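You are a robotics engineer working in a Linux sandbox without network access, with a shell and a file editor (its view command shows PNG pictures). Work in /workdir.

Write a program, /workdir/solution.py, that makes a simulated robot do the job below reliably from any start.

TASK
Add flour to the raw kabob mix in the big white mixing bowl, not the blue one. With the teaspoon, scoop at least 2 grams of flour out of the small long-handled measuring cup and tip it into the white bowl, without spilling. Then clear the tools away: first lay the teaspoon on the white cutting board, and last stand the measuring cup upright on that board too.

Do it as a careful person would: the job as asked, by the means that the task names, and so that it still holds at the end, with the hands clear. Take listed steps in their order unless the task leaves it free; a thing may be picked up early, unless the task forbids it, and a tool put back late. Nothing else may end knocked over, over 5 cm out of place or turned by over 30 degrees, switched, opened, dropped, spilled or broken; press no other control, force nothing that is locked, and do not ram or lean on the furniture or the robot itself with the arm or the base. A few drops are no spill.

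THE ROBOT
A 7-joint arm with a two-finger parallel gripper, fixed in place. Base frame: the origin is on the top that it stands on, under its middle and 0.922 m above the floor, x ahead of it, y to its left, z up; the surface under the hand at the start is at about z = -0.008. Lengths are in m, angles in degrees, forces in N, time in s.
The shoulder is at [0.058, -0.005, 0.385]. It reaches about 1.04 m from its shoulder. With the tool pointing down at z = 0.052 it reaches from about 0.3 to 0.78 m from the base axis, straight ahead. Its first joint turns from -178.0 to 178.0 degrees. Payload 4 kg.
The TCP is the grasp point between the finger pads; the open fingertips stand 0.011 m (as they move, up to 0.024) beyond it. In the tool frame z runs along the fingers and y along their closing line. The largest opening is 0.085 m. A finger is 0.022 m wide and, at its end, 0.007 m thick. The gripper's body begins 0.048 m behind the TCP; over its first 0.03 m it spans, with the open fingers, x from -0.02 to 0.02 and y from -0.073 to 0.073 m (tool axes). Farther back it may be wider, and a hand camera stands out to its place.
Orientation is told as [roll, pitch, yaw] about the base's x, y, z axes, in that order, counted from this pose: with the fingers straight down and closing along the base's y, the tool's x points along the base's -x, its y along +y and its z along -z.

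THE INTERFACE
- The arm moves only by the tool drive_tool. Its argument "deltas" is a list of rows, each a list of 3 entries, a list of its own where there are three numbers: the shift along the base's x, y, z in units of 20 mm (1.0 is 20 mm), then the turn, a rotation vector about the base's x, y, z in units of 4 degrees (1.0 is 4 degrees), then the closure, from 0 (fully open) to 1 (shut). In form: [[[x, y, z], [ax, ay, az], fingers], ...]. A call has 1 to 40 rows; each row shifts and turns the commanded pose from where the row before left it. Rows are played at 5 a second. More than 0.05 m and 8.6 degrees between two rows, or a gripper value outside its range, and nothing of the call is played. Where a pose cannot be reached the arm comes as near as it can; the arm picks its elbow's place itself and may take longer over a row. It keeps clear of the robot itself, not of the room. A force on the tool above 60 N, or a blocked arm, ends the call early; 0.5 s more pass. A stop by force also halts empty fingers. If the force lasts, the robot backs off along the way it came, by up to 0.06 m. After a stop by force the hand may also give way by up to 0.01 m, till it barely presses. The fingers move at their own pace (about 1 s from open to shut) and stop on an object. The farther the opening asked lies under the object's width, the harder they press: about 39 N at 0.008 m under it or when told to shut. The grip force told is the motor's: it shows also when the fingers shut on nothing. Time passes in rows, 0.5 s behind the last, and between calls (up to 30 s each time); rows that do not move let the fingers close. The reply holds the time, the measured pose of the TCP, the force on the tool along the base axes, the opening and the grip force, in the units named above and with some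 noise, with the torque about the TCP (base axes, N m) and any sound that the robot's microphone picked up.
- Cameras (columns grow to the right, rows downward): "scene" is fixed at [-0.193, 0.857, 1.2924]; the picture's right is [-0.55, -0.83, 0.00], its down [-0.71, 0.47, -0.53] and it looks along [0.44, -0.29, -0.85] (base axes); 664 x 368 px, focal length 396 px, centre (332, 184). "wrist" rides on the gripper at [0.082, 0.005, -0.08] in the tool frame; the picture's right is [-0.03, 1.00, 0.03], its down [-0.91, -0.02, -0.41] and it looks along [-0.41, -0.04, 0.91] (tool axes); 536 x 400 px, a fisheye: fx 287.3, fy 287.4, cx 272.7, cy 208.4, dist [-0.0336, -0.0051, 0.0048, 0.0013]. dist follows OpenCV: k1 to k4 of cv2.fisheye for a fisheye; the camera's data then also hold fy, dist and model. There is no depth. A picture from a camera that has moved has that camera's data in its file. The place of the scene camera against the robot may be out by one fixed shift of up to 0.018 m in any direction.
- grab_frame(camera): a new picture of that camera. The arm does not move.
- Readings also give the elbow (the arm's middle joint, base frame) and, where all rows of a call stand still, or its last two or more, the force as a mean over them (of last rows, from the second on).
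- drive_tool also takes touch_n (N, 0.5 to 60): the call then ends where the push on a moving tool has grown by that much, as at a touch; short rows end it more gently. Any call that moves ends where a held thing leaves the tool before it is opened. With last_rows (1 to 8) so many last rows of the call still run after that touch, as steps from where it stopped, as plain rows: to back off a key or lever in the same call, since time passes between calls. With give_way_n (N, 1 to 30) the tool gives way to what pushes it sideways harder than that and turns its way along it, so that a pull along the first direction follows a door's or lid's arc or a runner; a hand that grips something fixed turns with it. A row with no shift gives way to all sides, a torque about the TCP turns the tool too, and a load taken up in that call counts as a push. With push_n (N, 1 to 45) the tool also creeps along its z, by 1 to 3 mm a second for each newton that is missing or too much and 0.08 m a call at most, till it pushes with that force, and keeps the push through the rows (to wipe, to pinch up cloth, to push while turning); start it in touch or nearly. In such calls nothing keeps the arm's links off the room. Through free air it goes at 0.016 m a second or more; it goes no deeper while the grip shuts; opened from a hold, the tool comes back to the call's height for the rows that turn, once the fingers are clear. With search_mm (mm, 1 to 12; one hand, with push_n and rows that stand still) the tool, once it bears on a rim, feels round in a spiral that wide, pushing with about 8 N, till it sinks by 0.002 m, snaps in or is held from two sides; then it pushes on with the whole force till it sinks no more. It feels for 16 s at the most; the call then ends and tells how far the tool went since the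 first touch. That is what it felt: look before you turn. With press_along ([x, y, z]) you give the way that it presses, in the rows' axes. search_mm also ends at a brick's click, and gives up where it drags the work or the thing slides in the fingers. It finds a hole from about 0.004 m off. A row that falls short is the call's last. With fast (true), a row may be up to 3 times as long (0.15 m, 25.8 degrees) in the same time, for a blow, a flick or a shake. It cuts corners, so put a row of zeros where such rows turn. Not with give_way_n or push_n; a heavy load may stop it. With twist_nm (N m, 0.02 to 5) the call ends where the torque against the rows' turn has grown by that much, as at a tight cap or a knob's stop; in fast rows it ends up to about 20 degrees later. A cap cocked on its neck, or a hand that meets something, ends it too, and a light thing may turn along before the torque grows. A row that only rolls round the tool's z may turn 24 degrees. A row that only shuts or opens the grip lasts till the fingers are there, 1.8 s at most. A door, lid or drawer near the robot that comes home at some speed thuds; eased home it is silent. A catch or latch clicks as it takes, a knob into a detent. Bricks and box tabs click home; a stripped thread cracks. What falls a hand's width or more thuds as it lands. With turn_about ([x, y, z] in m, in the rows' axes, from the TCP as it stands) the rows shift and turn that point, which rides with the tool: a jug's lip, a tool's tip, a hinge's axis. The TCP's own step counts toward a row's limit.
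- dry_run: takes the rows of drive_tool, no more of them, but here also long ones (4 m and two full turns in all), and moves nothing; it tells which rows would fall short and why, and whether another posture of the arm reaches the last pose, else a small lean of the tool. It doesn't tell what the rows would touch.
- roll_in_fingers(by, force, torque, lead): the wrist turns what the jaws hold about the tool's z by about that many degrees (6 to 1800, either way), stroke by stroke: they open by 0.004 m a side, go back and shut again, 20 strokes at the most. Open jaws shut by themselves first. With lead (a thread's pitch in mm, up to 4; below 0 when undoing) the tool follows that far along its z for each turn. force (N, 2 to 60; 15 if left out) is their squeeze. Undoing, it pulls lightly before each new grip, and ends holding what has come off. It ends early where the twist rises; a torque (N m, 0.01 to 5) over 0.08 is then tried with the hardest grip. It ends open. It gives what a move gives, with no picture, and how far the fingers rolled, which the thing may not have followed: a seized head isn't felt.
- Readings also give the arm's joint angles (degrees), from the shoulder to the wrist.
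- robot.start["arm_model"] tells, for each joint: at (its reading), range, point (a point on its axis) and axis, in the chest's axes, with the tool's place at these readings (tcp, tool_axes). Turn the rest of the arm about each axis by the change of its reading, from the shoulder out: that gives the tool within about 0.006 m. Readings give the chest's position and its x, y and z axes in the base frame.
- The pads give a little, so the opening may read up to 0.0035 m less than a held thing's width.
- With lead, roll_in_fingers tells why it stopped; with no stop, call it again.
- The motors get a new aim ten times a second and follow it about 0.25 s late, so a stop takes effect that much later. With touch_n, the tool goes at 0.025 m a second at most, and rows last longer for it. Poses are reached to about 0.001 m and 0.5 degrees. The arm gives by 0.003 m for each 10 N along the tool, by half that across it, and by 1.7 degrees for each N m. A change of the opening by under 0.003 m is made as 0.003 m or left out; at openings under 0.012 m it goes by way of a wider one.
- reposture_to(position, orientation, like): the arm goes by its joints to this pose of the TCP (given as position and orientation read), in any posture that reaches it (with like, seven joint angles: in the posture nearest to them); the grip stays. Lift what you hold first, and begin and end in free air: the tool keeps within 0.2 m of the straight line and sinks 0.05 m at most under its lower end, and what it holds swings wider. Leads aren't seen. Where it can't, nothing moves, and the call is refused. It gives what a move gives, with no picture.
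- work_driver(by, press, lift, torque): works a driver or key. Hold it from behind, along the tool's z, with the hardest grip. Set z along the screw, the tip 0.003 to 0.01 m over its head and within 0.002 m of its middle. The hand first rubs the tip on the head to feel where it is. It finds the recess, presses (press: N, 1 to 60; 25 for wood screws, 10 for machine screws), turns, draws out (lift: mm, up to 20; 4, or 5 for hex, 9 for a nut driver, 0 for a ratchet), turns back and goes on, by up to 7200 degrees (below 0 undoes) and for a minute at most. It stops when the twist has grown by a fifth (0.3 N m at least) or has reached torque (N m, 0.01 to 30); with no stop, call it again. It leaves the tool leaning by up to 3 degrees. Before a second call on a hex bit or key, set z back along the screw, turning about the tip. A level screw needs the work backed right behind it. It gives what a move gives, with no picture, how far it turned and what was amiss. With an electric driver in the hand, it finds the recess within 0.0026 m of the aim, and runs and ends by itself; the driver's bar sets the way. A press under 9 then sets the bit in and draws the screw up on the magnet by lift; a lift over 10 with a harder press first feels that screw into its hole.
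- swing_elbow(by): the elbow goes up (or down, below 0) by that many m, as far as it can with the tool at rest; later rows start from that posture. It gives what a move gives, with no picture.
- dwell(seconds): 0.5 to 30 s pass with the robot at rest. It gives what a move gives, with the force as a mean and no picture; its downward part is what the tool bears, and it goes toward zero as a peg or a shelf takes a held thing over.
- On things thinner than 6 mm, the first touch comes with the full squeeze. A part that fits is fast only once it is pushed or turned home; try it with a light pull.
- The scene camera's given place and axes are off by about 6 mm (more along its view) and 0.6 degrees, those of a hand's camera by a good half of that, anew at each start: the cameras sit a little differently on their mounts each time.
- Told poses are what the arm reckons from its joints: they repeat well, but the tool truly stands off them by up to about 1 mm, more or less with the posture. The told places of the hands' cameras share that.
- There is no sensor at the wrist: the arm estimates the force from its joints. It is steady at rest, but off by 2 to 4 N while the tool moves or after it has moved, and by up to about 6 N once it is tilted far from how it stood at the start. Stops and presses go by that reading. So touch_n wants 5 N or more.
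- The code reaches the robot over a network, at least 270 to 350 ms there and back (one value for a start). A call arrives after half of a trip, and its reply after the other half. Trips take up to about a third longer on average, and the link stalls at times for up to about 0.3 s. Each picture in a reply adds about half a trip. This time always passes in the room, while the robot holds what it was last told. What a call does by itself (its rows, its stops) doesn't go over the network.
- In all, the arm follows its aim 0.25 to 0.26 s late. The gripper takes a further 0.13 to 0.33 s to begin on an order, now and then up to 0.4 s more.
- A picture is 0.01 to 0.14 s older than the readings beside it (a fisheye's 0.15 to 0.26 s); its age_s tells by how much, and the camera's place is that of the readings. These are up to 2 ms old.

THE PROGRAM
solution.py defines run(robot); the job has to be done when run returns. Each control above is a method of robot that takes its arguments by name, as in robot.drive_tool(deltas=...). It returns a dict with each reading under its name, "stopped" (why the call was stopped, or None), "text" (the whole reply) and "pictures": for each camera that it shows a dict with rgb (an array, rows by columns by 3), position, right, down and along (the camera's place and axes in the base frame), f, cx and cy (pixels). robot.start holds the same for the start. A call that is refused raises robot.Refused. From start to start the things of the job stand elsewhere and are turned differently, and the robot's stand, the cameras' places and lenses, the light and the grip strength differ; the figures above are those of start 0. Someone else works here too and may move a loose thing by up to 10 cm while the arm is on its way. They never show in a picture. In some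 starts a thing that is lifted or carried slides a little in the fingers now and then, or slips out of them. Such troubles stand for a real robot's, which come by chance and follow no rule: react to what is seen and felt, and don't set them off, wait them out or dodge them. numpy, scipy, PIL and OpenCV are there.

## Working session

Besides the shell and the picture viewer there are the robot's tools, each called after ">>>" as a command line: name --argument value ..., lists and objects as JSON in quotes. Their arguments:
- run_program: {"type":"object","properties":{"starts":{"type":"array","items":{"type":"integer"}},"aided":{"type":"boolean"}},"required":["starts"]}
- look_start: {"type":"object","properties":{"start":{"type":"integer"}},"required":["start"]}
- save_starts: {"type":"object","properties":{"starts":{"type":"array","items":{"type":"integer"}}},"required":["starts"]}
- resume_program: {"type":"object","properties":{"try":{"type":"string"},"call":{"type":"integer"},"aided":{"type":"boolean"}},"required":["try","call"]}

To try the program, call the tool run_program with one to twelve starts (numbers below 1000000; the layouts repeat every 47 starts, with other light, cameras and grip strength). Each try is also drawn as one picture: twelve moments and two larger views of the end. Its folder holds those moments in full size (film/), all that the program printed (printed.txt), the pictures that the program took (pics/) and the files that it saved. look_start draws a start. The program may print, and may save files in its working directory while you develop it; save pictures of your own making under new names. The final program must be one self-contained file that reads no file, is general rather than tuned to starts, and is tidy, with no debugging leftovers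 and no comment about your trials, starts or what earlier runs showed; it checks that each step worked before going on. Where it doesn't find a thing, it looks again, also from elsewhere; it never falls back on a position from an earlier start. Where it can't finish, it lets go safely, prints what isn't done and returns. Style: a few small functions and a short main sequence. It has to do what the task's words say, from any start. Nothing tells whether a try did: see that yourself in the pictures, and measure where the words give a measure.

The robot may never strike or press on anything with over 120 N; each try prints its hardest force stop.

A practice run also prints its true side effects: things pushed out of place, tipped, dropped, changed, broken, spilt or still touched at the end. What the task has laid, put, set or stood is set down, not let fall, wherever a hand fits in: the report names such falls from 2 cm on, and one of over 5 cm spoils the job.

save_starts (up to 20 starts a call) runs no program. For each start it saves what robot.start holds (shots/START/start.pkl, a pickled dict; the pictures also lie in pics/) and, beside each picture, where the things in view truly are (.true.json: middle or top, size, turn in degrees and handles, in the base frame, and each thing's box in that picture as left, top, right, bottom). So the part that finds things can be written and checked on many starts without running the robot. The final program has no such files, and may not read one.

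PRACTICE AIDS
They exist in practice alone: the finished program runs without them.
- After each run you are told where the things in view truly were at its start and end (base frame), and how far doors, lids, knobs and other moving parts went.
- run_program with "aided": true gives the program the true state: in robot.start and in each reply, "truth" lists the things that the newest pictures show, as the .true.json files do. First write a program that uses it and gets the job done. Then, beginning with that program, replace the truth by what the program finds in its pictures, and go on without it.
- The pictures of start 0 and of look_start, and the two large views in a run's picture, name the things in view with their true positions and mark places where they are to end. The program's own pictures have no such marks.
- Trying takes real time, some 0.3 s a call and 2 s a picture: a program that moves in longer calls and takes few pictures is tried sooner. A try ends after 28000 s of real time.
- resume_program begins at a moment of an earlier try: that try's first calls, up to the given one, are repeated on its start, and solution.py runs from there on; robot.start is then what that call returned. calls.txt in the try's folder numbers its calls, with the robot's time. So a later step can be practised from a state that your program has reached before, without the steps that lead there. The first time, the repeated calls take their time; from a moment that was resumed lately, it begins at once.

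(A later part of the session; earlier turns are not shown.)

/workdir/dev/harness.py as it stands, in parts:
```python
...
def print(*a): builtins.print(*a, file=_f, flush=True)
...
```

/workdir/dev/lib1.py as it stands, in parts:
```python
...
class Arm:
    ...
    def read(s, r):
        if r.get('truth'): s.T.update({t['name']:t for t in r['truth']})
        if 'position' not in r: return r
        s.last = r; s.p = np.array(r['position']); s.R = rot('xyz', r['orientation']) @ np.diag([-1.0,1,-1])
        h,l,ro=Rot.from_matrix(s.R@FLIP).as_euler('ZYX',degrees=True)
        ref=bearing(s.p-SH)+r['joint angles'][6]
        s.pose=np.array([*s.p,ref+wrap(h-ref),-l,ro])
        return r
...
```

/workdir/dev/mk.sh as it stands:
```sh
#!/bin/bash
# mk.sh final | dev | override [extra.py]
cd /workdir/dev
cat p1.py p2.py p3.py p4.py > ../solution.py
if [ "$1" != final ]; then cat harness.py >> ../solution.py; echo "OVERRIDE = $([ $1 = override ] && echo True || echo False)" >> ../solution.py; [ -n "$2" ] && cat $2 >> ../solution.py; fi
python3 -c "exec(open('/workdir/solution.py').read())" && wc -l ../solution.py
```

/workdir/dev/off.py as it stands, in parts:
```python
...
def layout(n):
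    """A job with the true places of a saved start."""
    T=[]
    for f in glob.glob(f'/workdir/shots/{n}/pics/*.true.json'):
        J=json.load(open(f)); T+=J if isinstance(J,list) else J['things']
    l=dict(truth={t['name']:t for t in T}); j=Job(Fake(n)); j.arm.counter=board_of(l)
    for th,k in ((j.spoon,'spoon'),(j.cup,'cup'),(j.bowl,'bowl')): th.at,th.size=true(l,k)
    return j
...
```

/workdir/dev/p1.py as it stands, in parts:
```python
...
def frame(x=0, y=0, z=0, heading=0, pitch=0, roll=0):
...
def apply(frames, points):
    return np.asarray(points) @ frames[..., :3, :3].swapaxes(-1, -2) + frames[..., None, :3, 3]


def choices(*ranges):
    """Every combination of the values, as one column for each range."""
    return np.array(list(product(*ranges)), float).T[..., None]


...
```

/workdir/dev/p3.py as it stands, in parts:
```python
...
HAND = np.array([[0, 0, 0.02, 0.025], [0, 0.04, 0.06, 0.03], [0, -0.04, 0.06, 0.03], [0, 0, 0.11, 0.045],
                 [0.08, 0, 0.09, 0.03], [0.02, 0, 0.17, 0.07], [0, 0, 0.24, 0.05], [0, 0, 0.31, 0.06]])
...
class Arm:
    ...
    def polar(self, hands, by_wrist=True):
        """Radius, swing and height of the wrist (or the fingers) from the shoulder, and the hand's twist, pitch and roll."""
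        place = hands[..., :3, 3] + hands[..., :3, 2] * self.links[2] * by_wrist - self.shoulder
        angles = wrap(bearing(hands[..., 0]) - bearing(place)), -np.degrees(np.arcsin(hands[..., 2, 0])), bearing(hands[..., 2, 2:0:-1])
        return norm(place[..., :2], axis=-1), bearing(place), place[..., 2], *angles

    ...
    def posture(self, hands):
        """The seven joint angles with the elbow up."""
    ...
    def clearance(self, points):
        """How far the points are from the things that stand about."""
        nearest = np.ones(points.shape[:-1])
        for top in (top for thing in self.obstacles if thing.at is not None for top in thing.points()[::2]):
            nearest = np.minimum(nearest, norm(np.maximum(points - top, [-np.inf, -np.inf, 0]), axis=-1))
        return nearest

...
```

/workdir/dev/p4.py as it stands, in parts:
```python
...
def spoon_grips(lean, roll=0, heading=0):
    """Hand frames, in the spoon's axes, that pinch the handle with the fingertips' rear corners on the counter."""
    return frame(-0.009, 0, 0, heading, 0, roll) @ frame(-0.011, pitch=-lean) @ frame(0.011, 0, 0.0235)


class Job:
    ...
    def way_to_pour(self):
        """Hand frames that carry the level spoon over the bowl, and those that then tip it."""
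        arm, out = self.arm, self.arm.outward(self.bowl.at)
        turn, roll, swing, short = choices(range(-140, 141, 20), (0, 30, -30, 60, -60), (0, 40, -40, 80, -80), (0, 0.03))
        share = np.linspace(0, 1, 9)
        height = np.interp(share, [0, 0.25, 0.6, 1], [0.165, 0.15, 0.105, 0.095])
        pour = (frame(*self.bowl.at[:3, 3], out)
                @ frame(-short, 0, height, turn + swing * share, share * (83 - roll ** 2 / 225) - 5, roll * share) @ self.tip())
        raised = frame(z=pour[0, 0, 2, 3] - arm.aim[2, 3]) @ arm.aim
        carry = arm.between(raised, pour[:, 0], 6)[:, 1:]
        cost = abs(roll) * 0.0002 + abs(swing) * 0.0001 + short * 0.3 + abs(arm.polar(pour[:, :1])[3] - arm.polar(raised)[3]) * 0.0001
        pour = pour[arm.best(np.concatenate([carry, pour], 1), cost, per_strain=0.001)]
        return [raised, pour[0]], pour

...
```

```bash
cd /workdir/dev && export OMP_NUM_THREADS=1 && cat > t10.py <<'E'
from off import *
def margins(self,hands):
    radius, swing, height, twist, _, _ = self.polar(hands)
    span, bend = np.hypot(radius, height), self.posture(hands)[5]
    m = [self.links[:2].sum() - 0.004 - span, span - 0.26,(91 - abs(swing)) * 0.003, (114 - abs(bend)) * 0.003, (160 - abs(twist)) * 0.001]
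    balls = apply(hands, HAND[:, :3])
    along, back, up = np.moveaxis(apply(inv(self.counter), balls), -1, 0)
    cupboards, sill = 0.09 - back + 0.4 * (0.47 - up), 0.85 - along
    return np.array(m + [(gap - HAND[:, 3]).min(-1) for gap in (up, cupboards, sill, self.clearance(balls))])
N='far near swing bend twist up cupb sill clear'.split()
j=layout(27); a=j.arm; j.hold=spoon_grips(32); j.held=j.spoon
b0=a.best
class Stop(Exception): pass
def best(ways,cost,**k):
    M=margins(a,ways).min(2); r=M.min(0)
    for i in np.argsort(-r)[:8]: print(i,dict(zip(N,(M[:,i]*1000).astype(int).tolist())),a.posture(ways[i])[:,[0,-1]].T.round().tolist())
    i=b0(ways,cost,**k); a.aim=ways[i,-1]; print('chosen',i); raise Stop
a.best=best
for f in (j.scoop,j.way_to_pour):
    try: f()
    except (Stop,Trouble): pass
E
python3 t10.py; grep -n -i -e stop -e trouble ../runs/014*27*/dbg.txt | head -20
```

```text
176 {'far': 380, 'near': 11, 'swing': 3, 'bend': 230, 'twist': 32, 'up': 58, 'cupb': 21, 'sill': 176, 'clear': 25} [[88.0, 35.0, 0.0, 133.0, 45.0, 33.0, 19.0], [22.0, 54.0, 0.0, 125.0, -52.0, 37.0, 180.0]]
168 {'far': 400, 'near': 1, 'swing': 9, 'bend': 234, 'twist': 37, 'up': 58, 'cupb': 51, 'sill': 142, 'clear': 21} [[86.0, 36.0, 0.0, 130.0, 37.0, 36.0, 19.0], [17.0, 55.0, 0.0, 132.0, -66.0, 34.0, -170.0]]
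185 {'far': 433, 'near': 15, 'swing': 0, 'bend': 243, 'twist': 40, 'up': 58, 'cupb': 68, 'sill': 127, 'clear': 20} [[89.0, 35.0, 0.0, 136.0, 55.0, 30.0, 18.0], [15.0, 55.0, 0.0, 135.0, -75.0, 33.0, -162.0]]
184 {'far': 347, 'near': 15, 'swing': 0, 'bend': 217, 'twist': 26, 'up': 58, 'cupb': -1, 'sill': 214, 'clear': 25} [[89.0, 35.0, 0.0, 136.0, 55.0, 30.0, 18.0], [26.0, 55.0, 0.0, 119.0, -42.0, 41.0, 173.0]]
193 {'far': 398, 'near': 11, 'swing': -4, 'bend': 236, 'twist': 34, 'up': 58, 'cupb': 36, 'sill': 158, 'clear': 24} [[90.0, 34.0, 0.0, 139.0, 67.0, 28.0, 15.0], [19.0, 55.0, 0.0, 129.0, -59.0, 35.0, -175.0]]
201 {'far': 363, 'near': 0, 'swing': -5, 'bend': 224, 'twist': 29, 'up': 58, 'cupb': 9, 'sill': 194, 'clear': 25} [[90.0, 34.0, 0.0, 142.0, 81.0, 26.0, 10.0], [24.0, 55.0, 0.0, 122.0, -46.0, 39.0, 176.0]]
177 {'far': 416, 'near': -14, 'swing': 3, 'bend': 241, 'twist': 46, 'up': 58, 'cupb': 106, 'sill': 102, 'clear': 21} [[88.0, 35.0, 0.0, 133.0, 45.0, 33.0, 19.0], [11.0, 58.0, 0.0, 143.0, 85.0, -33.0, 35.0]]
192 {'far': 316, 'near': 11, 'swing': -4, 'bend': 203, 'twist': 21, 'up': 58, 'cupb': -18, 'sill': 256, 'clear': 25} [[90.0, 34.0, 0.0, 139.0, 67.0, 28.0, 15.0], [31.0, 55.0, 0.0, 113.0, -34.0, 46.0, 169.0]]
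chosen 176
247 {'far': 398, 'near': -7, 'swing': 67, 'bend': 194, 'twist': 37, 'up': 158, 'cupb': -1, 'sill': 130, 'clear': 48} [[30.0, 37.0, 0.0, 129.0, -76.0, 38.0, 157.0], [57.0, 43.0, 0.0, 136.0, 49.0, 49.0, -32.0]]
246 {'far': 396, 'near': 12, 'swing': 83, 'bend': 188, 'twist': 42, 'up': 158, 'cupb': -21, 'sill': 130, 'clear': 47} [[29.0, 37.0, 0.0, 128.0, -74.0, 39.0, 157.0], [53.0, 43.0, 0.0, 132.0, 51.0, 51.0, -28.0]]
243 {'far': 316, 'near': 12, 'swing': 67, 'bend': 141, 'twist': 37, 'up': 158, 'cupb': -23, 'sill': 145, 'clear': 49} [[30.0, 37.0, 0.0, 129.0, -76.0, 38.0, 157.0], [39.0, 46.0, 0.0, 113.0, 22.0, 67.0, -23.0]]
227 {'far': 319, 'near': -33, 'swing': 67, 'bend': 146, 'twist': 37, 'up': 162, 'cupb': -49, 'sill': 101, 'clear': 51} [[30.0, 37.0, 0.0, 129.0, -76.0, 38.0, 157.0], [33.0, 43.0, 0.0, 114.0, 23.0, 65.0, 1.0]]
242 {'far': 290, 'near': 27, 'swing': 83, 'bend': 132, 'twist': 42, 'up': 158, 'cupb': -53, 'sill': 145, 'clear': 48} [[29.0, 37.0, 0.0, 128.0, -74.0, 39.0, 157.0], [37.0, 48.0, 0.0, 108.0, 23.0, 70.0, -21.0]]
238 {'far': 396, 'near': -61, 'swing': 83, 'bend': 196, 'twist': -13, 'up': 158, 'cupb': -21, 'sill': 132, 'clear': 47} [[29.0, 37.0, 0.0, 128.0, -74.0, 39.0, 157.0], [59.0, 44.0, 0.0, 148.0, -83.0, -49.0, -163.0]]
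292 {'far': 349, 'near': -61, 'swing': 58, 'bend': 160, 'twist': 54, 'up': 158, 'cupb': 21, 'sill': 135, 'clear': 48} [[30.0, 37.0, 0.0, 131.0, -75.0, 38.0, 160.0], [45.0, 45.0, 0.0, 119.0, 34.0, 61.0, -21.0]]
296 {'far': 411, 'near': -67, 'swing': 58, 'bend': 206, 'twist': 54, 'up': 158, 'cupb': 21, 'sill': 111, 'clear': 47} [[30.0, 37.0, 0.0, 131.0, -75.0, 38.0, 160.0], [59.0, 44.0, 0.0, 147.0, 77.0, 45.0, -47.0]]
7:Trouble: the arm fell short
14:Trouble: the arm fell short
21:Trouble: the arm fell short
28:Trouble: the arm fell short
35:Trouble: the arm fell short
42:Trouble: the arm fell short
```

```bash
cd /workdir/dev && export OMP_NUM_THREADS=1 && sed -i 's/span - 0.26,/span - 0.25,/; s/cupboards, sill = 0.09 - back/cupboards, sill = 0.1 - back/' p3.py && python3 dry.py '[27]' 'range(12)' | sort -n; ./mk.sh dev
```

```text
27 0 cupb 0.046 takeon:19 turnon:17 high takeon:17 scooop:9(q6 -15) way_ur:3(q6 -36) lay_on:26 high planup:9(q6 -10) planup:26
27 1 cupb 0.046 takeon:19 turnon:17 takeon:17 scooop:9(q6 -15) way_ur:3(q6 -36) lay_on:26 high planup:9(q6 -10) planup:26
27 10 cupb 0.056 takeon:19 turnon:17 high takeon:17 scooop:7 FAIL way_to_pour the hand has no room
27 11 cupb 0.056 takeon:19 turnon:17 high takeon:17 scooop:9(q6 -15) FAIL way_to_pour the hand has no room
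27 2 cupb 0.034 takeon:19 turnon:17 high takeon:17 scooop:23 way_ur:3(q6 -30) lay_on:26 high planup:9(q6 2) planup:26
27 3 cupb 0.056 takeon:19 turnon:17 high takeon:17 scooop:9(q6 -15) FAIL way_to_pour the hand has no room
27 4 cupb 0.044 takeon:17 scooop:9(q6 -15) way_ur:3(q6 -36) lay_on:26 high planup:9(q6 -10) planup:26
27 5 cupb 0.042 takeon:18 scooop:1(q6 -12) way_ur:2(q6 -31) lay_on:25 high planup:9(q6 -10) planup:26
27 6 cupb 0.034 takeon:19 turnon:17 high takeon:17 scooop:22 way_ur:3(q6 -30) lay_on:26 high planup:9(q6 3) planup:26
27 7 cupb 0.056 takeon:19 turnon:17 high takeon:17 FAIL scoop the hand has no room
27 8 cupb 0.046 takeon:19 turnon:17 high takeon:17 scooop:9(q6 -15) way_ur:3(q6 -36) lay_on:26 high planup:9(q6 -10) planup:26
27 9 cupb 0.046 takeon:19 turnon:17 high takeon:17 scooop:9(q6 -15) way_ur:3(q6 -36) lay_on:26 high planup:9(q6 -10) planup:26
920 ../solution.py
```

```bash
cd /workdir/dev && export OMP_NUM_THREADS=1 && sed -i 's/span - 0.25,/span - 0.255,/' p3.py && sed -i 's/choices(range(-140, 141, 20), (0, 30, -30, 60, -60), (0, 40, -40, 80, -80), (0, 0.03))/choices(range(-140, 141, 10), (0, 30, -30, 60, -60), (0, 40, -40, 80, -80), (0, 0.035))/' p4.py && time python3 dry.py '[27]' 'range(6)' | sort -n; sed -i 's/span - 0.26/span - 0.255/; s/0.09 - back/0.1 - back/' t10.py; python3 t10.py
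```

```text
27 0 cupb 0.056 takeon:19 turnon:17 high takeon:17 scooop:6(q6 -15) FAIL way_to_pour the hand has no room
27 1 cupb 0.056 takeon:19 turnon:17 takeon:17 scooop:6(q6 -15) FAIL way_to_pour the hand has no room
27 2 cupb 0.056 takeon:19 turnon:17 high takeon:17 scooop:23 FAIL way_to_pour the hand has no room
27 3 cupb 0.056 takeon:19 turnon:17 high takeon:17 scooop:6(q6 -15) FAIL way_to_pour the hand has no room
27 4 cupb 0.044 takeon:17 scooop:6(q6 -15) FAIL way_to_pour the hand has no room
27 5 cupb 0.042 takeon:18 scooop:1(q6 -12) way_ur:2(q6 -31) lay_on:25 high planup:9(q6 -10) planup:26
168 {'far': 400, 'near': 6, 'swing': 9, 'bend': 234, 'twist': 37, 'up': 58, 'cupb': 61, 'sill': 142, 'clear': 21} [[86.0, 36.0, 0.0, 130.0, 37.0, 36.0, 19.0], [17.0, 55.0, 0.0, 132.0, -66.0, 34.0, -170.0]]
176 {'far': 380, 'near': 16, 'swing': 3, 'bend': 230, 'twist': 32, 'up': 58, 'cupb': 31, 'sill': 176, 'clear': 25} [[88.0, 35.0, 0.0, 133.0, 45.0, 33.0, 19.0], [22.0, 54.0, 0.0, 125.0, -52.0, 37.0, 180.0]]
184 {'far': 347, 'near': 20, 'swing': 0, 'bend': 217, 'twist': 26, 'up': 58, 'cupb': 8, 'sill': 214, 'clear': 25} [[89.0, 35.0, 0.0, 136.0, 55.0, 30.0, 18.0], [26.0, 55.0, 0.0, 119.0, -42.0, 41.0, 173.0]]
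185 {'far': 433, 'near': 20, 'swing': 0, 'bend': 243, 'twist': 40, 'up': 58, 'cupb': 78, 'sill': 127, 'clear': 20} [[89.0, 35.0, 0.0, 136.0, 55.0, 30.0, 18.0], [15.0, 55.0, 0.0, 135.0, -75.0, 33.0, -162.0]]
193 {'far': 398, 'near': 16, 'swing': -4, 'bend': 236, 'twist': 34, 'up': 58, 'cupb': 46, 'sill': 158, 'clear': 24} [[90.0, 34.0, 0.0, 139.0, 67.0, 28.0, 15.0], [19.0, 55.0, 0.0, 129.0, -59.0, 35.0, -175.0]]
201 {'far': 363, 'near': 4, 'swing': -5, 'bend': 224, 'twist': 29, 'up': 58, 'cupb': 19, 'sill': 194, 'clear': 25} [[90.0, 34.0, 0.0, 142.0, 81.0, 26.0, 10.0], [24.0, 55.0, 0.0, 122.0, -46.0, 39.0, 176.0]]
192 {'far': 316, 'near': 16, 'swing': -4, 'bend': 203, 'twist': 21, 'up': 58, 'cupb': -8, 'sill': 256, 'clear': 25} [[90.0, 34.0, 0.0, 139.0, 67.0, 28.0, 15.0], [31.0, 55.0, 0.0, 113.0, -34.0, 46.0, 169.0]]
177 {'far': 416, 'near': -9, 'swing': 3, 'bend': 241, 'twist': 46, 'up': 58, 'cupb': 116, 'sill': 102, 'clear': 21} [[88.0, 35.0, 0.0, 133.0, 45.0, 33.0, 19.0], [11.0, 58.0, 0.0, 143.0, 85.0, -33.0, 35.0]]
chosen 168
447 {'far': 429, 'near': -5, 'swing': 64, 'bend': 196, 'twist': 36, 'up': 158, 'cupb': 13, 'sill': 130, 'clear': 48} [[26.0, 36.0, 0.0, 134.0, -86.0, 37.0, 164.0], [58.0, 43.0, 0.0, 137.0, 48.0, 49.0, -32.0]]
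443 {'far': 320, 'near': 15, 'swing': 64, 'bend': 143, 'twist': 36, 'up': 158, 'cupb': -8, 'sill': 145, 'clear': 49} [[26.0, 36.0, 0.0, 134.0, -86.0, 37.0, 164.0], [39.0, 46.0, 0.0, 114.0, 22.0, 66.0, -23.0]]
446 {'far': 408, 'near': 17, 'swing': 83, 'bend': 188, 'twist': 42, 'up': 158, 'cupb': -9, 'sill': 130, 'clear': 47} [[25.0, 36.0, 0.0, 134.0, -84.0, 37.0, 164.0], [53.0, 43.0, 0.0, 132.0, 51.0, 51.0, -28.0]]
492 {'far': 318, 'near': -11, 'swing': 70, 'bend': 146, 'twist': 48, 'up': 158, 'cupb': -6, 'sill': 142, 'clear': 48} [[26.0, 36.0, 0.0, 135.0, -85.0, 37.0, 165.0], [41.0, 46.0, 0.0, 114.0, 28.0, 65.0, -20.0]]
397 {'far': 402, 'near': 26, 'swing': 81, 'bend': 182, 'twist': 32, 'up': 158, 'cupb': -19, 'sill': 137, 'clear': 47} [[25.0, 36.0, 0.0, 133.0, -85.0, 37.0, 163.0], [53.0, 43.0, 0.0, 130.0, 40.0, 53.0, -27.0]]
496 {'far': 434, 'near': -22, 'swing': 70, 'bend': 200, 'twist': 48, 'up': 158, 'cupb': 24, 'sill': 121, 'clear': 47} [[26.0, 36.0, 0.0, 135.0, -85.0, 37.0, 165.0], [56.0, 43.0, 0.0, 139.0, 62.0, 47.0, -36.0]]
493 {'far': 346, 'near': -25, 'swing': 46, 'bend': 155, 'twist': 40, 'up': 158, 'cupb': 28, 'sill': 142, 'clear': 48} [[27.0, 36.0, 0.0, 136.0, -87.0, 37.0, 166.0], [44.0, 45.0, 0.0, 119.0, 27.0, 62.0, -23.0]]
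427 {'far': 323, 'near': -31, 'swing': 64, 'bend': 147, 'twist': 36, 'up': 162, 'cupb': -34, 'sill': 101, 'clear': 52} [[26.0, 36.0, 0.0, 134.0, -86.0, 37.0, 164.0], [33.0, 43.0, 0.0, 115.0, 23.0, 65.0, 1.0]]
real	0m4.892s
user	0m7.350s
sys	0m0.954s
```

```bash
cd /workdir/dev && export OMP_NUM_THREADS=1 && python3 - <<'E'
s=open('p4.py').read()
s=s.replace('''        turn, roll, swing, short = choices(range(-140, 141, 10), (0, 30, -30, 60, -60), (0, 40, -40, 80, -80), (0, 0.035))
''','''        turn, roll, swing, x, y = choices(range(-140, 141, 20), range(-60, 61, 30), range(-80, 81, 40), *[(-0.03, 0, 0.03)] * 2)
''')
s=s.replace("@ frame(-short, 0, height,","@ frame(x, y, height,").replace("+ short * 0.3 +","+ np.hypot(x, y) * 0.4 +")
open('p4.py','w').write(s)
E
time python3 dry.py '[27]' 'range(12)' | sort -n; time python3 t10.py | tail -9
```

```text
27 0 cupb 0.046 takeon:19 turnon:17 high takeon:17 scooop:6(q6 -15) way_ur:3(q6 -30) lay_on:26 high planup:9(q6 -10) planup:26
27 1 cupb 0.046 takeon:19 turnon:17 takeon:17 scooop:6(q6 -15) way_ur:3(q6 -30) lay_on:26 high planup:9(q6 -10) planup:26
27 10 cupb 0.056 takeon:19 turnon:17 high takeon:17 scooop:7 FAIL way_to_pour the hand has no room
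27 11 cupb 0.056 takeon:19 turnon:17 high takeon:17 scooop:6(q6 -15) FAIL way_to_pour the hand has no room
27 2 cupb 0.034 takeon:19 turnon:17 high takeon:17 scooop:23 way_ur:3(q6 -29) lay_on:26 high planup:9(q6 2) planup:26
27 3 cupb 0.056 takeon:19 turnon:17 high takeon:17 scooop:6(q6 -15) FAIL way_to_pour the hand has no room
27 4 cupb 0.044 takeon:17 scooop:6(q6 -15) way_ur:3(q6 -30) lay_on:26 high planup:9(q6 -10) planup:26
27 5 cupb 0.042 takeon:18 scooop:1(q6 -12) way_ur:16(q6 -25) lay_on:25 high planup:9(q6 -10) planup:26
27 6 cupb 0.056 takeon:19 turnon:17 high takeon:17 scooop:22 FAIL way_to_pour the hand has no room
27 7 cupb 0.056 takeon:19 turnon:17 high takeon:17 FAIL scoop the hand has no room
27 8 cupb 0.046 takeon:19 turnon:17 high takeon:17 scooop:6(q6 -15) way_ur:3(q6 -30) lay_on:26 high planup:9(q6 -10) planup:26
27 9 cupb 0.046 takeon:19 turnon:17 high takeon:17 scooop:6(q6 -15) way_ur:3(q6 -30) lay_on:26 high planup:9(q6 -10) planup:26
938 {'far': 408, 'near': 19, 'swing': 59, 'bend': 185, 'twist': 34, 'up': 158, 'cupb': 4, 'sill': 160, 'clear': 50} [[26.0, 36.0, 0.0, 133.0, -85.0, 37.0, 163.0], [60.0, 43.0, 0.0, 132.0, 43.0, 52.0, -28.0]]
937 {'far': 429, 'near': -2, 'swing': 67, 'bend': 194, 'twist': 37, 'up': 158, 'cupb': 10, 'sill': 130, 'clear': 48} [[26.0, 36.0, 0.0, 134.0, -86.0, 37.0, 164.0], [57.0, 43.0, 0.0, 136.0, 49.0, 49.0, -32.0]]
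939 {'far': 426, 'near': -4, 'swing': 93, 'bend': 195, 'twist': 46, 'up': 158, 'cupb': -4, 'sill': 100, 'clear': 52} [[24.0, 36.0, 0.0, 135.0, -85.0, 37.0, 165.0], [49.0, 43.0, 0.0, 136.0, 57.0, 49.0, -32.0]]
940 {'far': 408, 'near': 17, 'swing': 83, 'bend': 188, 'twist': 42, 'up': 158, 'cupb': -9, 'sill': 130, 'clear': 47} [[25.0, 36.0, 0.0, 134.0, -84.0, 37.0, 164.0], [53.0, 43.0, 0.0, 132.0, 51.0, 51.0, -28.0]]
929 {'far': 299, 'near': 42, 'swing': 59, 'bend': 133, 'twist': 34, 'up': 158, 'cupb': -13, 'sill': 175, 'clear': 49} [[26.0, 36.0, 0.0, 133.0, -85.0, 37.0, 163.0], [42.0, 47.0, 0.0, 110.0, 19.0, 69.0, -23.0]]
928 {'far': 316, 'near': 17, 'swing': 67, 'bend': 141, 'twist': 37, 'up': 158, 'cupb': -13, 'sill': 145, 'clear': 49} [[26.0, 36.0, 0.0, 134.0, -86.0, 37.0, 164.0], [39.0, 46.0, 0.0, 113.0, 22.0, 67.0, -23.0]]
927 {'far': 331, 'near': -8, 'swing': 76, 'bend': 149, 'twist': 40, 'up': 158, 'cupb': -13, 'sill': 115, 'clear': 51} [[25.0, 36.0, 0.0, 135.0, -86.0, 37.0, 165.0], [35.0, 46.0, 0.0, 116.0, 25.0, 64.0, -23.0]]
941 {'far': 388, 'near': 38, 'swing': 74, 'bend': 180, 'twist': 39, 'up': 158, 'cupb': -14, 'sill': 160, 'clear': 52} [[25.0, 36.0, 0.0, 133.0, -84.0, 37.0, 162.0], [56.0, 43.0, 0.0, 128.0, 45.0, 54.0, -25.0]]
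chosen 938
real	0m16.521s
user	0m27.635s
sys	0m2.831s

real	0m3.550s
user	0m2.990s
sys	0m0.548s
```

```bash
cd /workdir/dev && export OMP_NUM_THREADS=1 && python3 - <<'E'
s=open('t10.py').read()
s=s.replace("    i=b0(ways","    i=np.argmax(r); P=apply(inv(a.counter),apply(ways[i],HAND[:,:3])); m=0.1-P[...,1]+.4*(.47-P[...,2])-HAND[:,3]; print((m*1000).astype(int)); print(P[np.unravel_index(m.argmin(),m.shape)])\n    i=b0(ways")
open('t10.py','w').write(s)
E
python3 t10.py | tail -18
```

```text
941 {'far': 388, 'near': 38, 'swing': 74, 'bend': 180, 'twist': 39, 'up': 158, 'cupb': -14, 'sill': 160, 'clear': 52} [[25.0, 36.0, 0.0, 133.0, -84.0, 37.0, 162.0], [56.0, 43.0, 0.0, 128.0, 45.0, 54.0, -25.0]]
[[198 215 136 138 155  86  77  36]
 [123 151  76  93  68  52  75  57]
 [ 73  99  51  68   9  35  84  85]
 [ 72  81  75  77   4  48 109 118]
 [129 114 152 129  63  97 151 156]
 [238 198 267 216 180 178 209 198]
 [238 198 267 216 180 178 209 198]
 [244 206 262 213 166 164 192 173]
 [247 213 252 206 151 148 170 144]
 [250 224 240 200 142 135 152 119]
 [251 234 226 195 139 127 139 101]
 [249 244 210 192 143 124 133  94]
 [241 249 193 188 152 126 134  98]
 [233 254 180 188 170 137 147 118]
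 [225 257 173 193 196 157 171 152]]
[0.47  0.137 0.292]
chosen 938
```

```bash
cd /workdir/dev && export OMP_NUM_THREADS=1 && python3 - <<'E'
s=open('p4.py').read()
s=s.replace('''        turn, roll, swing, x, y = choices(range(-140, 141, 20), range(-60, 61, 30), range(-80, 81, 40), *[(-0.03, 0, 0.03)] * 2)
''','''        turn, roll, swing, short = choices(range(-140, 141, 20), range(-60, 61, 30), range(-80, 81, 40), (0, 0.03, -0.03))
''')
s=s.replace("@ frame(x, y, height,","@ frame(-short, 0, height,").replace("+ np.hypot(x, y) * 0.4 +","+ abs(short) * 0.3 +")
open('p4.py','w').write(s)
s=open('p3.py').read()
s=s.replace("0.1 - back + 0.4 * (0.47 - up), 0.85","np.interp(up, [0.3, 0.45, 0.8], [0.25, 0.1, -0.04]) - back, 0.85").replace("span - 0.255","span - 0.26")
open('p3.py','w').write(s)
E
time python3 dry.py '[27]' 'range(12)' | sort -n;  python3 dry.py 'range(36)' '[0,1]' | sort -k4 -n | awk 'NR<8 || /FAIL|REACH/'
```

```text
27 0 cupb 0.035 takeon:14 FAIL scoop the hand has no room
27 1 cupb 0.027 takeon:19 turnon:17 takeon:17 scooop:3(q6 -7) way_ur:1(q6 -26) lay_on:26 planup:9(q6 -10) planup:26
27 10 cupb 0.023 takeon:14 scooop:23 way_ur:25 lay_on:25 planup:9(q6 -1) planup:26
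27 11 cupb 0.035 takeon:14 FAIL scoop the hand has no room
27 2 cupb 0.023 takeon:14 scooop:10(q6 -30) way_ur:25(q6 -24) lay_on:25 planup:9(q6 2) planup:26
27 3 cupb 0.035 takeon:14 FAIL scoop the hand has no room
27 4 cupb 0.027 takeon:17 scooop:3(q6 -7) way_ur:1(q6 -26) lay_on:26 planup:9(q6 -10) planup:26
27 5 cupb 0.027 takeon:17 scooop:3(q6 -7) way_ur:1(q6 -26) lay_on:26 planup:9(q6 -10) planup:26
27 6 cupb 0.023 takeon:14 scooop:12 way_ur:25 lay_on:25 planup:9(q6 3) planup:26
27 7 cupb 0.035 takeon:14 FAIL scoop the hand has no room
27 8 cupb 0.027 takeon:19 turnon:17 high takeon:17 scooop:3(q6 -7) way_ur:1(q6 -26) lay_on:26 planup:9(q6 -10) planup:26
27 9 cupb 0.027 takeon:19 turnon:17 high takeon:17 scooop:3(q6 -7) way_ur:1(q6 -26) lay_on:26 planup:9(q6 -10) planup:26
27 1 cupb 0.027 takeon:19 turnon:17 takeon:17 scooop:3(q6 -7) way_ur:1(q6 -26) lay_on:26 planup:9(q6 -10) planup:26
27 0 cupb 0.035 takeon:14 FAIL scoop the hand has no room
2 0 cupb 0.055 takeon:17(q6 -11) scooop:26 way_ur:32 lay_on:29 planup:10 planup:34
2 1 cupb 0.055 takeon:17(q6 2) scooop:26 way_ur:32 lay_on:29 planup:10 planup:34
5 0 cupb 0.055 takeon:17(q6 -24) scooop:26 way_ur:23 lay_on:29 planup:7 planup:34
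5 1 cupb 0.055 takeon:17(q6 -42) scooop:26 way_ur:23 lay_on:29 planup:7 planup:34
34 0 cupb 0.056 takeon:0 scooop:23 way_ur:23 lay_on:30 planup:9 planup:34
real	0m9.027s
user	0m16.932s
sys	0m0.558s
```

```bash
cd /workdir && head -12 runs/014*27*/dbg.txt | cut -c1-420; ls runs | tail -20
```

```text
#0 survey/scan/look_at 5.7 [ 66  25   0  98 -12  38  42] 0.0853
#1 survey/scan/look_at 12.5 [ 19  22  -2 136 -57  32 123] 0.0853
    REFUSED reposture_to it found no way there; nothing moved
#2 survey/scan/look_at 20.4 [ 84  25 -38 122  33  56 -27] 0.0853
    REFUSED reposture_to it found no way there; nothing moved
    TEXT drive_tool out of reach, approached as far as the arm can: row 15 (row 15: the arm would meet the robot's body; short by 0.005 m and 2.0 degrees) [94.7, 38.2, -41.5, 134.6, 59.1, 67.2, -141.3]
Trouble: the arm fell short
#3 survey/scan/look_at 36.2 [ 64  25  -4  98 -10  38  40] 0.0853
#4 survey/scan/look_at 43.1 [ 19  22  -2 136 -56  32 123] 0.0853
    REFUSED reposture_to it found no way there; nothing moved
#5 survey/scan/look_at 51.0 [ 84  25 -38 122  33  56 -28] 0.0853
    REFUSED reposture_to it found no way there; nothing moved
010_start7
011_start7
012_start7
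013_start1
013_start13
013_start18
013_start2
013_start27
013_start33
014_start1
014_start13
014_start14
014_start18
014_start2
014_start20
014_start27
014_start33
015_start1
016_start1
017_start1
```

```bash
cd /workdir/dev && export OMP_NUM_THREADS=1 && sed -i 's/(91 - abs(swing))/(93 - abs(swing))/' p3.py && python3 dry.py '[27]' 'range(8)' | sort -n; ./mk.sh dev
```

```text
27 0 cupb 0.035 takeon:14 FAIL scoop the hand has no room
27 1 cupb 0.027 takeon:19 turnon:17 takeon:17 scooop:9(q6 -7) way_ur:1(q6 -26) lay_on:29 planup:9(q6 -10) planup:26
27 2 cupb 0.023 takeon:14 scooop:1 way_ur:20 lay_on:30 planup:9(q6 2) planup:26
27 3 cupb 0.035 takeon:14 FAIL scoop the hand has no room
27 4 cupb 0.027 takeon:17 scooop:9(q6 -7) way_ur:1(q6 -26) lay_on:29 planup:9(q6 -10) planup:26
27 5 cupb 0.027 takeon:17 scooop:9(q6 -7) way_ur:1(q6 -26) lay_on:29 planup:9(q6 -10) planup:26
27 6 cupb 0.023 takeon:14 scooop:18 way_ur:25 lay_on:30 planup:9(q6 3) planup:26
27 7 cupb 0.035 takeon:14 FAIL scoop the hand has no room
920 ../solution.py
```

>>> run_program --starts '[48,60,3,4,5,8,9,15]'

```text
start 48: the program ran to its end; ended at 114 s after 72 calls; force stops 0; side effects: none; picture: runs/018_start48/film.png
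truly, at the start (base frame, m): teaspoon middle [0.555, 0.627, -0.003], turned -120.0 degrees; measuring cup of flour middle [0.455, 0.412, 0.012], turned 149.0 degrees; mixing bowl middle [0.739, 0.234, 0.047], turned -169.0 degrees; cutting board middle [0.288, 0.869, -0.004], turned -39.0 degrees; pastry brush middle [0.508, 0.053, -0.004], turned 153.0 degrees; raw kabob mix middle [0.739, 0.234, 0.016]; pillar candle middle [0.796, 0.002, 0.354], turned -57.0 degrees; potted orchid middle [0.92, 0.135, 0.492], turned -23.0 degrees; bowl of cilantro chutney middle [0.544, -0.105, 0.019], turned -39.0 degrees
truly, at the end (base frame, m): teaspoon middle [0.555, 0.627, -0.003], turned -120.0 degrees; measuring cup of flour middle [0.455, 0.412, 0.012], turned 149.0 degrees; mixing bowl middle [0.739, 0.234, 0.047], turned -169.0 degrees; cutting board middle [0.288, 0.869, -0.004], turned -39.0 degrees; piece of green pepper middle [0.335, 0.786, 0.014], turned -100.0 degrees; piece of green pepper middle [0.368, 0.81, 0.013], turned -103.0 degrees; bamboo skewer middle [0.376, 0.724, 0.004], turned 53.0 degrees; bamboo skewer middle [0.379, 0.717, 0.004], turned 52.0 degrees; tomato wedge middle [0.388, 0.798, 0.015], turned 121.0 degrees; bamboo skewer middle [0.382, 0.711, 0.004], turned 51.0 degrees; bamboo skewer middle [0.391, 0.711, 0.004], turned 50.0 degrees; bamboo skewer middle [0.394, 0.705, 0.004], turned 50.0 degrees; piece of green pepper middle [0.294, 0.817, 0.01], turned -41.0 degrees; piece of green pepper middle [0.342, 0.842, 0.01], turned -65.0 degrees; piece of green pepper middle [0.297, 0.854, 0.015], turned -73.0 degrees; piece of green pepper middle [0.386, 0.858, 0.017], turned -73.0 degrees

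start 60: the program ran to its end; ended at 388 s after 149 calls; force stops 0; side effects: none; picture: runs/018_start60/film.png
truly, at the start (base frame, m): teaspoon middle [0.366, 0.297, 0.005], turned 48.0 degrees; measuring cup of flour middle [0.406, 0.181, 0.02], turned -131.0 degrees; mixing bowl middle [0.637, 0.084, 0.055], turned 124.0 degrees; cutting board middle [0.313, 0.738, 0.004], turned -47.0 degrees; piece of green pepper middle [0.314, 0.683, 0.018], turned -48.0 degrees; piece of green pepper middle [0.353, 0.644, 0.021], turned -108.0 degrees; short zucchini piece middle [0.274, 0.731, 0.021], turned -174.0 degrees; bamboo skewer middle [0.388, 0.573, 0.011], turned 45.0 degrees; bamboo skewer middle [0.391, 0.566, 0.011], turned 44.0 degrees; bamboo skewer middle [0.394, 0.559, 0.011], turned 43.0 degrees; piece of green pepper middle [0.325, 0.719, 0.024], turned -79.0 degrees; bamboo skewer middle [0.402, 0.558, 0.011], turned 42.0 degrees; bamboo skewer middle [0.405, 0.551, 0.011], turned 41.0 degrees; piece of green pepper middle [0.389, 0.661, 0.021], turned -111.0 degrees; piece of green pepper middle [0.315, 0.754, 0.029], turned -93.0 degrees; piece of green pepper middle [0.263, 0.774, 0.017], turned -56.0 degrees
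truly, at the end (base frame, m): teaspoon middle [0.163, 0.73, 0.016], turned 123.0 degrees; measuring cup of flour middle [0.274, 0.619, 0.031], turned -48.0 degrees; mixing bowl middle [0.637, 0.084, 0.055], turned 124.0 degrees; cutting board middle [0.313, 0.738, 0.004], turned -47.0 degrees; piece of green pepper middle [0.314, 0.683, 0.018], turned -48.0 degrees; short zucchini piece middle [0.274, 0.731, 0.021], turned -174.0 degrees; piece of green pepper middle [0.325, 0.719, 0.024], turned -79.0 degrees; piece of green pepper middle [0.353, 0.644, 0.021], turned -108.0 degrees; piece of green pepper middle [0.315, 0.754, 0.029], turned -93.0 degrees; piece of green pepper middle [0.343, 0.727, 0.018], turned -22.0 degrees; piece of green pepper middle [0.365, 0.7, 0.017], turned -72.0 degrees; piece of green pepper middle [0.263, 0.774, 0.017], turned -56.0 degrees; piece of green pepper middle [0.33, 0.764, 0.023], turned -131.0 degrees; piece of green pepper middle [0.389, 0.661, 0.021], turned -111.0 degrees; piece of green pepper middle [0.311, 0.784, 0.02], turned -119.0 degrees; tomato wedge middle [0.408, 0.646, 0.022], turned 113.0 degrees

start 3: the program ran to its end; ended at 248 s after 90 calls; force stops 0; side effects: none; picture: runs/018_start3/film.png
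truly, at the start (base frame, m): teaspoon middle [0.49, 0.355, -0.002], turned 105.0 degrees; measuring cup of flour middle [0.526, 0.179, 0.013], turned -138.0 degrees; mixing bowl middle [0.828, 0.237, 0.047], turned -144.0 degrees; cutting board middle [0.373, 0.733, -0.003], turned -51.0 degrees; bamboo skewer middle [0.435, 0.553, 0.004], turned 39.0 degrees; bamboo skewer middle [0.433, 0.56, 0.004], turned 39.0 degrees; bamboo skewer middle [0.431, 0.567, 0.004], turned 40.0 degrees; piece of green pepper middle [0.369, 0.679, 0.011], turned -54.0 degrees; piece of green pepper middle [0.403, 0.639, 0.013], turned -113.0 degrees; bamboo skewer middle [0.444, 0.551, 0.004], turned 38.0 degrees; bamboo skewer middle [0.446, 0.544, 0.004], turned 37.0 degrees; short zucchini piece middle [0.334, 0.728, 0.015], turned -179.0 degrees
truly, at the end (base frame, m): teaspoon middle [0.227, 0.747, 0.009], turned 120.0 degrees; measuring cup of flour middle [0.334, 0.611, 0.024], turned -52.0 degrees; mixing bowl middle [0.828, 0.237, 0.047], turned -144.0 degrees; cutting board middle [0.373, 0.733, -0.003], turned -51.0 degrees; piece of green pepper middle [0.369, 0.679, 0.011], turned -54.0 degrees; short zucchini piece middle [0.334, 0.728, 0.015], turned -179.0 degrees; piece of green pepper middle [0.403, 0.639, 0.013], turned -113.0 degrees; piece of green pepper middle [0.379, 0.716, 0.015], turned -87.0 degrees; piece of green pepper middle [0.376, 0.75, 0.021], turned -99.0 degrees; piece of green pepper middle [0.402, 0.72, 0.011], turned -27.0 degrees; piece of green pepper middle [0.421, 0.693, 0.011], turned -76.0 degrees; piece of green pepper middle [0.44, 0.652, 0.014], turned -116.0 degrees; piece of green pepper middle [0.394, 0.758, 0.016], turned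 -136.0 degrees; piece of green pepper middle [0.33, 0.772, 0.01], turned -58.0 degrees; bamboo skewer middle [0.431, 0.567, 0.004], turned 40.0 degrees; tomato wedge middle [0.458, 0.637, 0.016], turned 109.0 degrees

start 4: the program ran to its end; ended at 113 s after 71 calls; force stops 0; side effects: none; picture: runs/018_start4/film.png
truly, at the start (base frame, m): teaspoon middle [0.592, 0.402, 0.0], turned 103.0 degrees; measuring cup of flour middle [0.544, 0.265, 0.015], turned -113.0 degrees; mixing bowl middle [0.752, 0.107, 0.05], turned -17.0 degrees; cutting board middle [0.397, 0.737, -0.002], turned -49.0 degrees; bamboo skewer middle [0.479, 0.543, 0.006], turned 39.0 degrees; bamboo skewer middle [0.468, 0.552, 0.006], turned 41.0 degrees; bamboo skewer middle [0.477, 0.55, 0.006], turned 40.0 degrees; bamboo skewer middle [0.465, 0.559, 0.006], turned 42.0 degrees; bamboo skewer middle [0.463, 0.566, 0.006], turned 43.0 degrees; piece of green pepper middle [0.431, 0.64, 0.016], turned -110.0 degrees
truly, at the end (base frame, m): teaspoon middle [0.592, 0.402, 0.0], turned 103.0 degrees; measuring cup of flour middle [0.544, 0.265, 0.015], turned -113.0 degrees; mixing bowl middle [0.752, 0.107, 0.05], turned -17.0 degrees; cutting board middle [0.397, 0.737, -0.002], turned -49.0 degrees; piece of green pepper middle [0.47, 0.657, 0.016], turned -112.0 degrees; tomato wedge middle [0.49, 0.642, 0.018], turned 111.0 degrees; piece of green pepper middle [0.497, 0.708, 0.019], turned -83.0 degrees; piece of green pepper middle [0.431, 0.64, 0.016], turned -110.0 degrees; piece of green pepper middle [0.449, 0.698, 0.013], turned -74.0 degrees; tomato wedge middle [0.539, 0.675, 0.018], turned -81.0 degrees; piece of green pepper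 middle [0.517, 0.728, 0.013], turned -76.0 degrees; piece of green pepper middle [0.394, 0.681, 0.012], turned -51.0 degrees; piece of green pepper middle [0.404, 0.72, 0.017], turned -84.0 degrees; piece of green pepper middle [0.427, 0.725, 0.012], turned -24.0 degrees; piece of red onion middle [0.58, 0.639, 0.011], turned 51.0 degrees; tomato wedge middle [0.573, 0.699, 0.018], turned -74.0 degrees

start 5: the program ran to its end; ended at 345 s after 189 calls; force stops 0; side effects: none; picture: runs/018_start5/film.png
truly, at the start (base frame, m): teaspoon middle [0.485, 0.409, -0.002], turned 52.0 degrees; measuring cup of flour middle [0.644, 0.368, 0.013], turned -174.0 degrees; mixing bowl middle [0.746, 0.081, 0.049], turned 53.0 degrees; cutting board middle [0.324, 0.714, -0.003], turned -47.0 degrees; bamboo skewer middle [0.414, 0.527, 0.004], turned 41.0 degrees; bamboo skewer middle [0.411, 0.534, 0.004], turned 42.0 degrees; bamboo skewer middle [0.402, 0.535, 0.004], turned 43.0 degrees; bamboo skewer middle [0.399, 0.542, 0.004], turned 44.0 degrees; bamboo skewer middle [0.397, 0.549, 0.004], turned 45.0 degrees; tomato wedge middle [0.418, 0.622, 0.017], turned 113.0 degrees; piece of red onion middle [0.505, 0.62, 0.01], turned 53.0 degrees; piece of green pepper middle [0.362, 0.621, 0.013], turned -109.0 degrees; piece of green pepper middle [0.399, 0.637, 0.015], turned -112.0 degrees
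truly, at the end (base frame, m): teaspoon middle [0.485, 0.409, -0.002], turned 52.0 degrees; measuring cup of flour middle [0.644, 0.368, 0.013], turned -174.0 degrees; mixing bowl middle [0.746, 0.081, 0.049], turned 53.0 degrees; cutting board middle [0.324, 0.714, -0.003], turned -47.0 degrees; head of the pepper mill middle [0.469, 0.893, 0.202], turned to 0.0 degrees (shut 0.0, open 360.0); olive oil bottle middle [0.564, 0.947, 0.143], turned -14.0 degrees; pepper mill middle [0.469, 0.893, 0.09], turned -8.0 degrees; tomato wedge middle [0.504, 0.72, 0.017], turned -57.0 degrees; zucchini chunk middle [0.378, 0.827, 0.02], turned -107.0 degrees; tomato wedge middle [0.411, 0.739, 0.018], turned -83.0 degrees; tomato wedge middle [0.495, 0.678, 0.017], turned -72.0 degrees; piece of green pepper middle [0.44, 0.706, 0.011], turned -75.0 degrees; piece of red onion middle [0.549, 0.664, 0.01], turned 33.0 degrees; piece of green pepper middle [0.376, 0.77, 0.013], turned -119.0 degrees; short zucchini piece middle [0.363, 0.882, 0.011], turned -62.0 degrees; piece of green pepper middle [0.422, 0.686, 0.018], turned -82.0 degrees
truly, parts that move: head of the pepper mill turns from 0 (shut) to 360 (open) degrees: -0 at the start, -0 to -0 on the way, 0 at the end

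start 8: the program ran to its end; ended at 476 s after 193 calls; force stops 0; side effects: none; picture: runs/018_start8/film.png
truly, at the start (base frame, m): teaspoon middle [0.471, 0.546, -0.002], turned 47.0 degrees; measuring cup of flour middle [0.494, 0.39, 0.013], turned -89.0 degrees; mixing bowl middle [0.642, 0.179, 0.049], turned -151.0 degrees; cutting board middle [0.263, 0.827, -0.003], turned -40.0 degrees; raw kabob mix middle [0.642, 0.179, 0.017]; pastry brush middle [0.433, 0.02, -0.004], turned 152.0 degrees; pillar candle middle [0.788, -0.055, 0.362], turned -44.0 degrees
truly, at the end (base frame, m): teaspoon middle [0.108, 0.797, 0.009], turned 129.0 degrees; measuring cup of flour middle [0.226, 0.686, 0.025], turned 156.0 degrees; mixing bowl middle [0.642, 0.179, 0.049], turned -151.0 degrees; cutting board middle [0.263, 0.827, -0.003], turned -40.0 degrees; piece of green pepper middle [0.309, 0.741, 0.014], turned -101.0 degrees; bamboo skewer middle [0.349, 0.675, 0.004], turned 52.0 degrees; bamboo skewer middle [0.352, 0.669, 0.004], turned 51.0 degrees; bamboo skewer middle [0.355, 0.662, 0.004], turned 50.0 degrees; piece of green pepper middle [0.267, 0.773, 0.01], turned -42.0 degrees; bamboo skewer middle [0.364, 0.662, 0.004], turned 49.0 degrees; bamboo skewer middle [0.367, 0.656, 0.004], turned 48.0 degrees; piece of green pepper middle [0.344, 0.764, 0.014], turned -103.0 degrees; tomato wedge middle [0.365, 0.753, 0.016], turned 120.0 degrees; piece of green pepper middle [0.271, 0.813, 0.016], turned -75.0 degrees; short zucchini piece middle [0.225, 0.813, 0.014], turned -167.0 degrees; piece of green pepper middle [0.318, 0.799, 0.011], turned -65.0 degrees

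start 9: the program ran to its end; ended at 244 s after 90 calls; force stops 0; side effects: none; picture: runs/018_start9/film.png
truly, at the start (base frame, m): teaspoon middle [0.585, 0.561, 0.005], turned 121.0 degrees; measuring cup of flour middle [0.595, 0.394, 0.02], turned -118.0 degrees; mixing bowl middle [0.756, 0.18, 0.055], turned 150.0 degrees; cutting board middle [0.286, 0.789, 0.003], turned -42.0 degrees; bamboo skewer middle [0.39, 0.609, 0.011], turned 46.0 degrees; bamboo skewer middle [0.378, 0.616, 0.011], turned 48.0 degrees; bamboo skewer middle [0.387, 0.616, 0.011], turned 47.0 degrees; bamboo skewer middle [0.375, 0.623, 0.011], turned 49.0 degrees; bamboo skewer middle [0.371, 0.63, 0.011], turned 50.0 degrees; piece of green pepper middle [0.332, 0.698, 0.02], turned -104.0 degrees; tomato wedge middle [0.389, 0.706, 0.022], turned 118.0 degrees; piece of green pepper middle [0.368, 0.719, 0.021], turned -107.0 degrees; piece of green pepper middle [0.29, 0.734, 0.018], turned -45.0 degrees; piece of red onion middle [0.477, 0.713, 0.017], turned 58.0 degrees; tomato wedge middle [0.433, 0.744, 0.022], turned -74.0 degrees; piece of green pepper middle [0.342, 0.757, 0.017], turned -67.0 degrees
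truly, at the end (base frame, m): teaspoon middle [0.128, 0.771, 0.016], turned 125.0 degrees; measuring cup of flour middle [0.278, 0.656, 0.031], turned -26.0 degrees; mixing bowl middle [0.756, 0.18, 0.055], turned 150.0 degrees; cutting board middle [0.286, 0.789, 0.003], turned -42.0 degrees; piece of green pepper middle [0.29, 0.734, 0.018], turned -45.0 degrees; piece of green pepper middle [0.332, 0.698, 0.02], turned -104.0 degrees; short zucchini piece middle [0.247, 0.778, 0.021], turned -170.0 degrees; piece of green pepper middle [0.296, 0.774, 0.022], turned -78.0 degrees; piece of green pepper middle [0.368, 0.719, 0.021], turned -107.0 degrees; piece of green pepper middle [0.286, 0.807, 0.028], turned -89.0 degrees; piece of green pepper middle [0.342, 0.757, 0.017], turned -67.0 degrees; piece of green pepper middle [0.317, 0.781, 0.018], turned -18.0 degrees; bamboo skewer middle [0.371, 0.63, 0.011], turned 50.0 degrees; bamboo skewer middle [0.375, 0.623, 0.011], turned 49.0 degrees; tomato wedge middle [0.389, 0.706, 0.022], turned 118.0 degrees; piece of green pepper middle [0.304, 0.819, 0.024], turned -127.0 degrees

start 15: the program ran to its end; ended at 261 s after 92 calls; force stops 0; side effects: none; picture: runs/018_start15/film.png
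truly, at the start (base frame, m): teaspoon middle [0.436, 0.52, -0.002], turned -176.0 degrees; measuring cup of flour middle [0.392, 0.345, 0.013], turned 119.0 degrees; mixing bowl middle [0.633, 0.173, 0.048], turned -59.0 degrees; cutting board middle [0.231, 0.82, -0.003], turned -40.0 degrees; bamboo skewer middle [0.338, 0.651, 0.004], turned 48.0 degrees; bamboo skewer middle [0.326, 0.657, 0.004], turned 50.0 degrees; bamboo skewer middle [0.335, 0.657, 0.004], turned 49.0 degrees; bamboo skewer middle [0.322, 0.664, 0.004], turned 51.0 degrees; bamboo skewer middle [0.319, 0.67, 0.004], turned 52.0 degrees; piece of green pepper middle [0.278, 0.735, 0.014], turned -101.0 degrees; tomato wedge middle [0.332, 0.745, 0.016], turned 120.0 degrees; piece of green pepper middle [0.311, 0.757, 0.015], turned -104.0 degrees; piece of green pepper middle [0.237, 0.767, 0.011], turned -42.0 degrees; piece of green pepper middle [0.285, 0.791, 0.011], turned -66.0 degrees; piece of green pepper middle [0.244, 0.804, 0.017], turned -70.0 degrees; piece of red onion middle [0.417, 0.756, 0.01], turned 60.0 degrees
truly, at the end (base frame, m): teaspoon middle [0.089, 0.79, 0.01], turned 129.0 degrees; measuring cup of flour middle [0.221, 0.675, 0.025], turned -57.0 degrees; mixing bowl middle [0.633, 0.173, 0.048], turned -59.0 degrees; cutting board middle [0.231, 0.82, -0.003], turned -40.0 degrees; piece of green pepper middle [0.237, 0.767, 0.011], turned -42.0 degrees; piece of green pepper middle [0.278, 0.735, 0.014], turned -101.0 degrees; short zucchini piece middle [0.194, 0.808, 0.015], turned -167.0 degrees; piece of green pepper middle [0.244, 0.803, 0.017], turned -70.0 degrees; piece of green pepper middle [0.311, 0.757, 0.015], turned -104.0 degrees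; bamboo skewer middle [0.319, 0.67, 0.004], turned 52.0 degrees; piece of green pepper middle [0.285, 0.791, 0.011], turned -66.0 degrees; piece of green pepper middle [0.232, 0.838, 0.023], turned -86.0 degrees; bamboo skewer middle [0.322, 0.664, 0.004], turned 51.0 degrees; piece of green pepper middle [0.261, 0.814, 0.011], turned -15.0 degrees; bamboo skewer middle [0.326, 0.657, 0.004], turned 50.0 degrees; tomato wedge middle [0.332, 0.745, 0.016], turned 120.0 degrees
```

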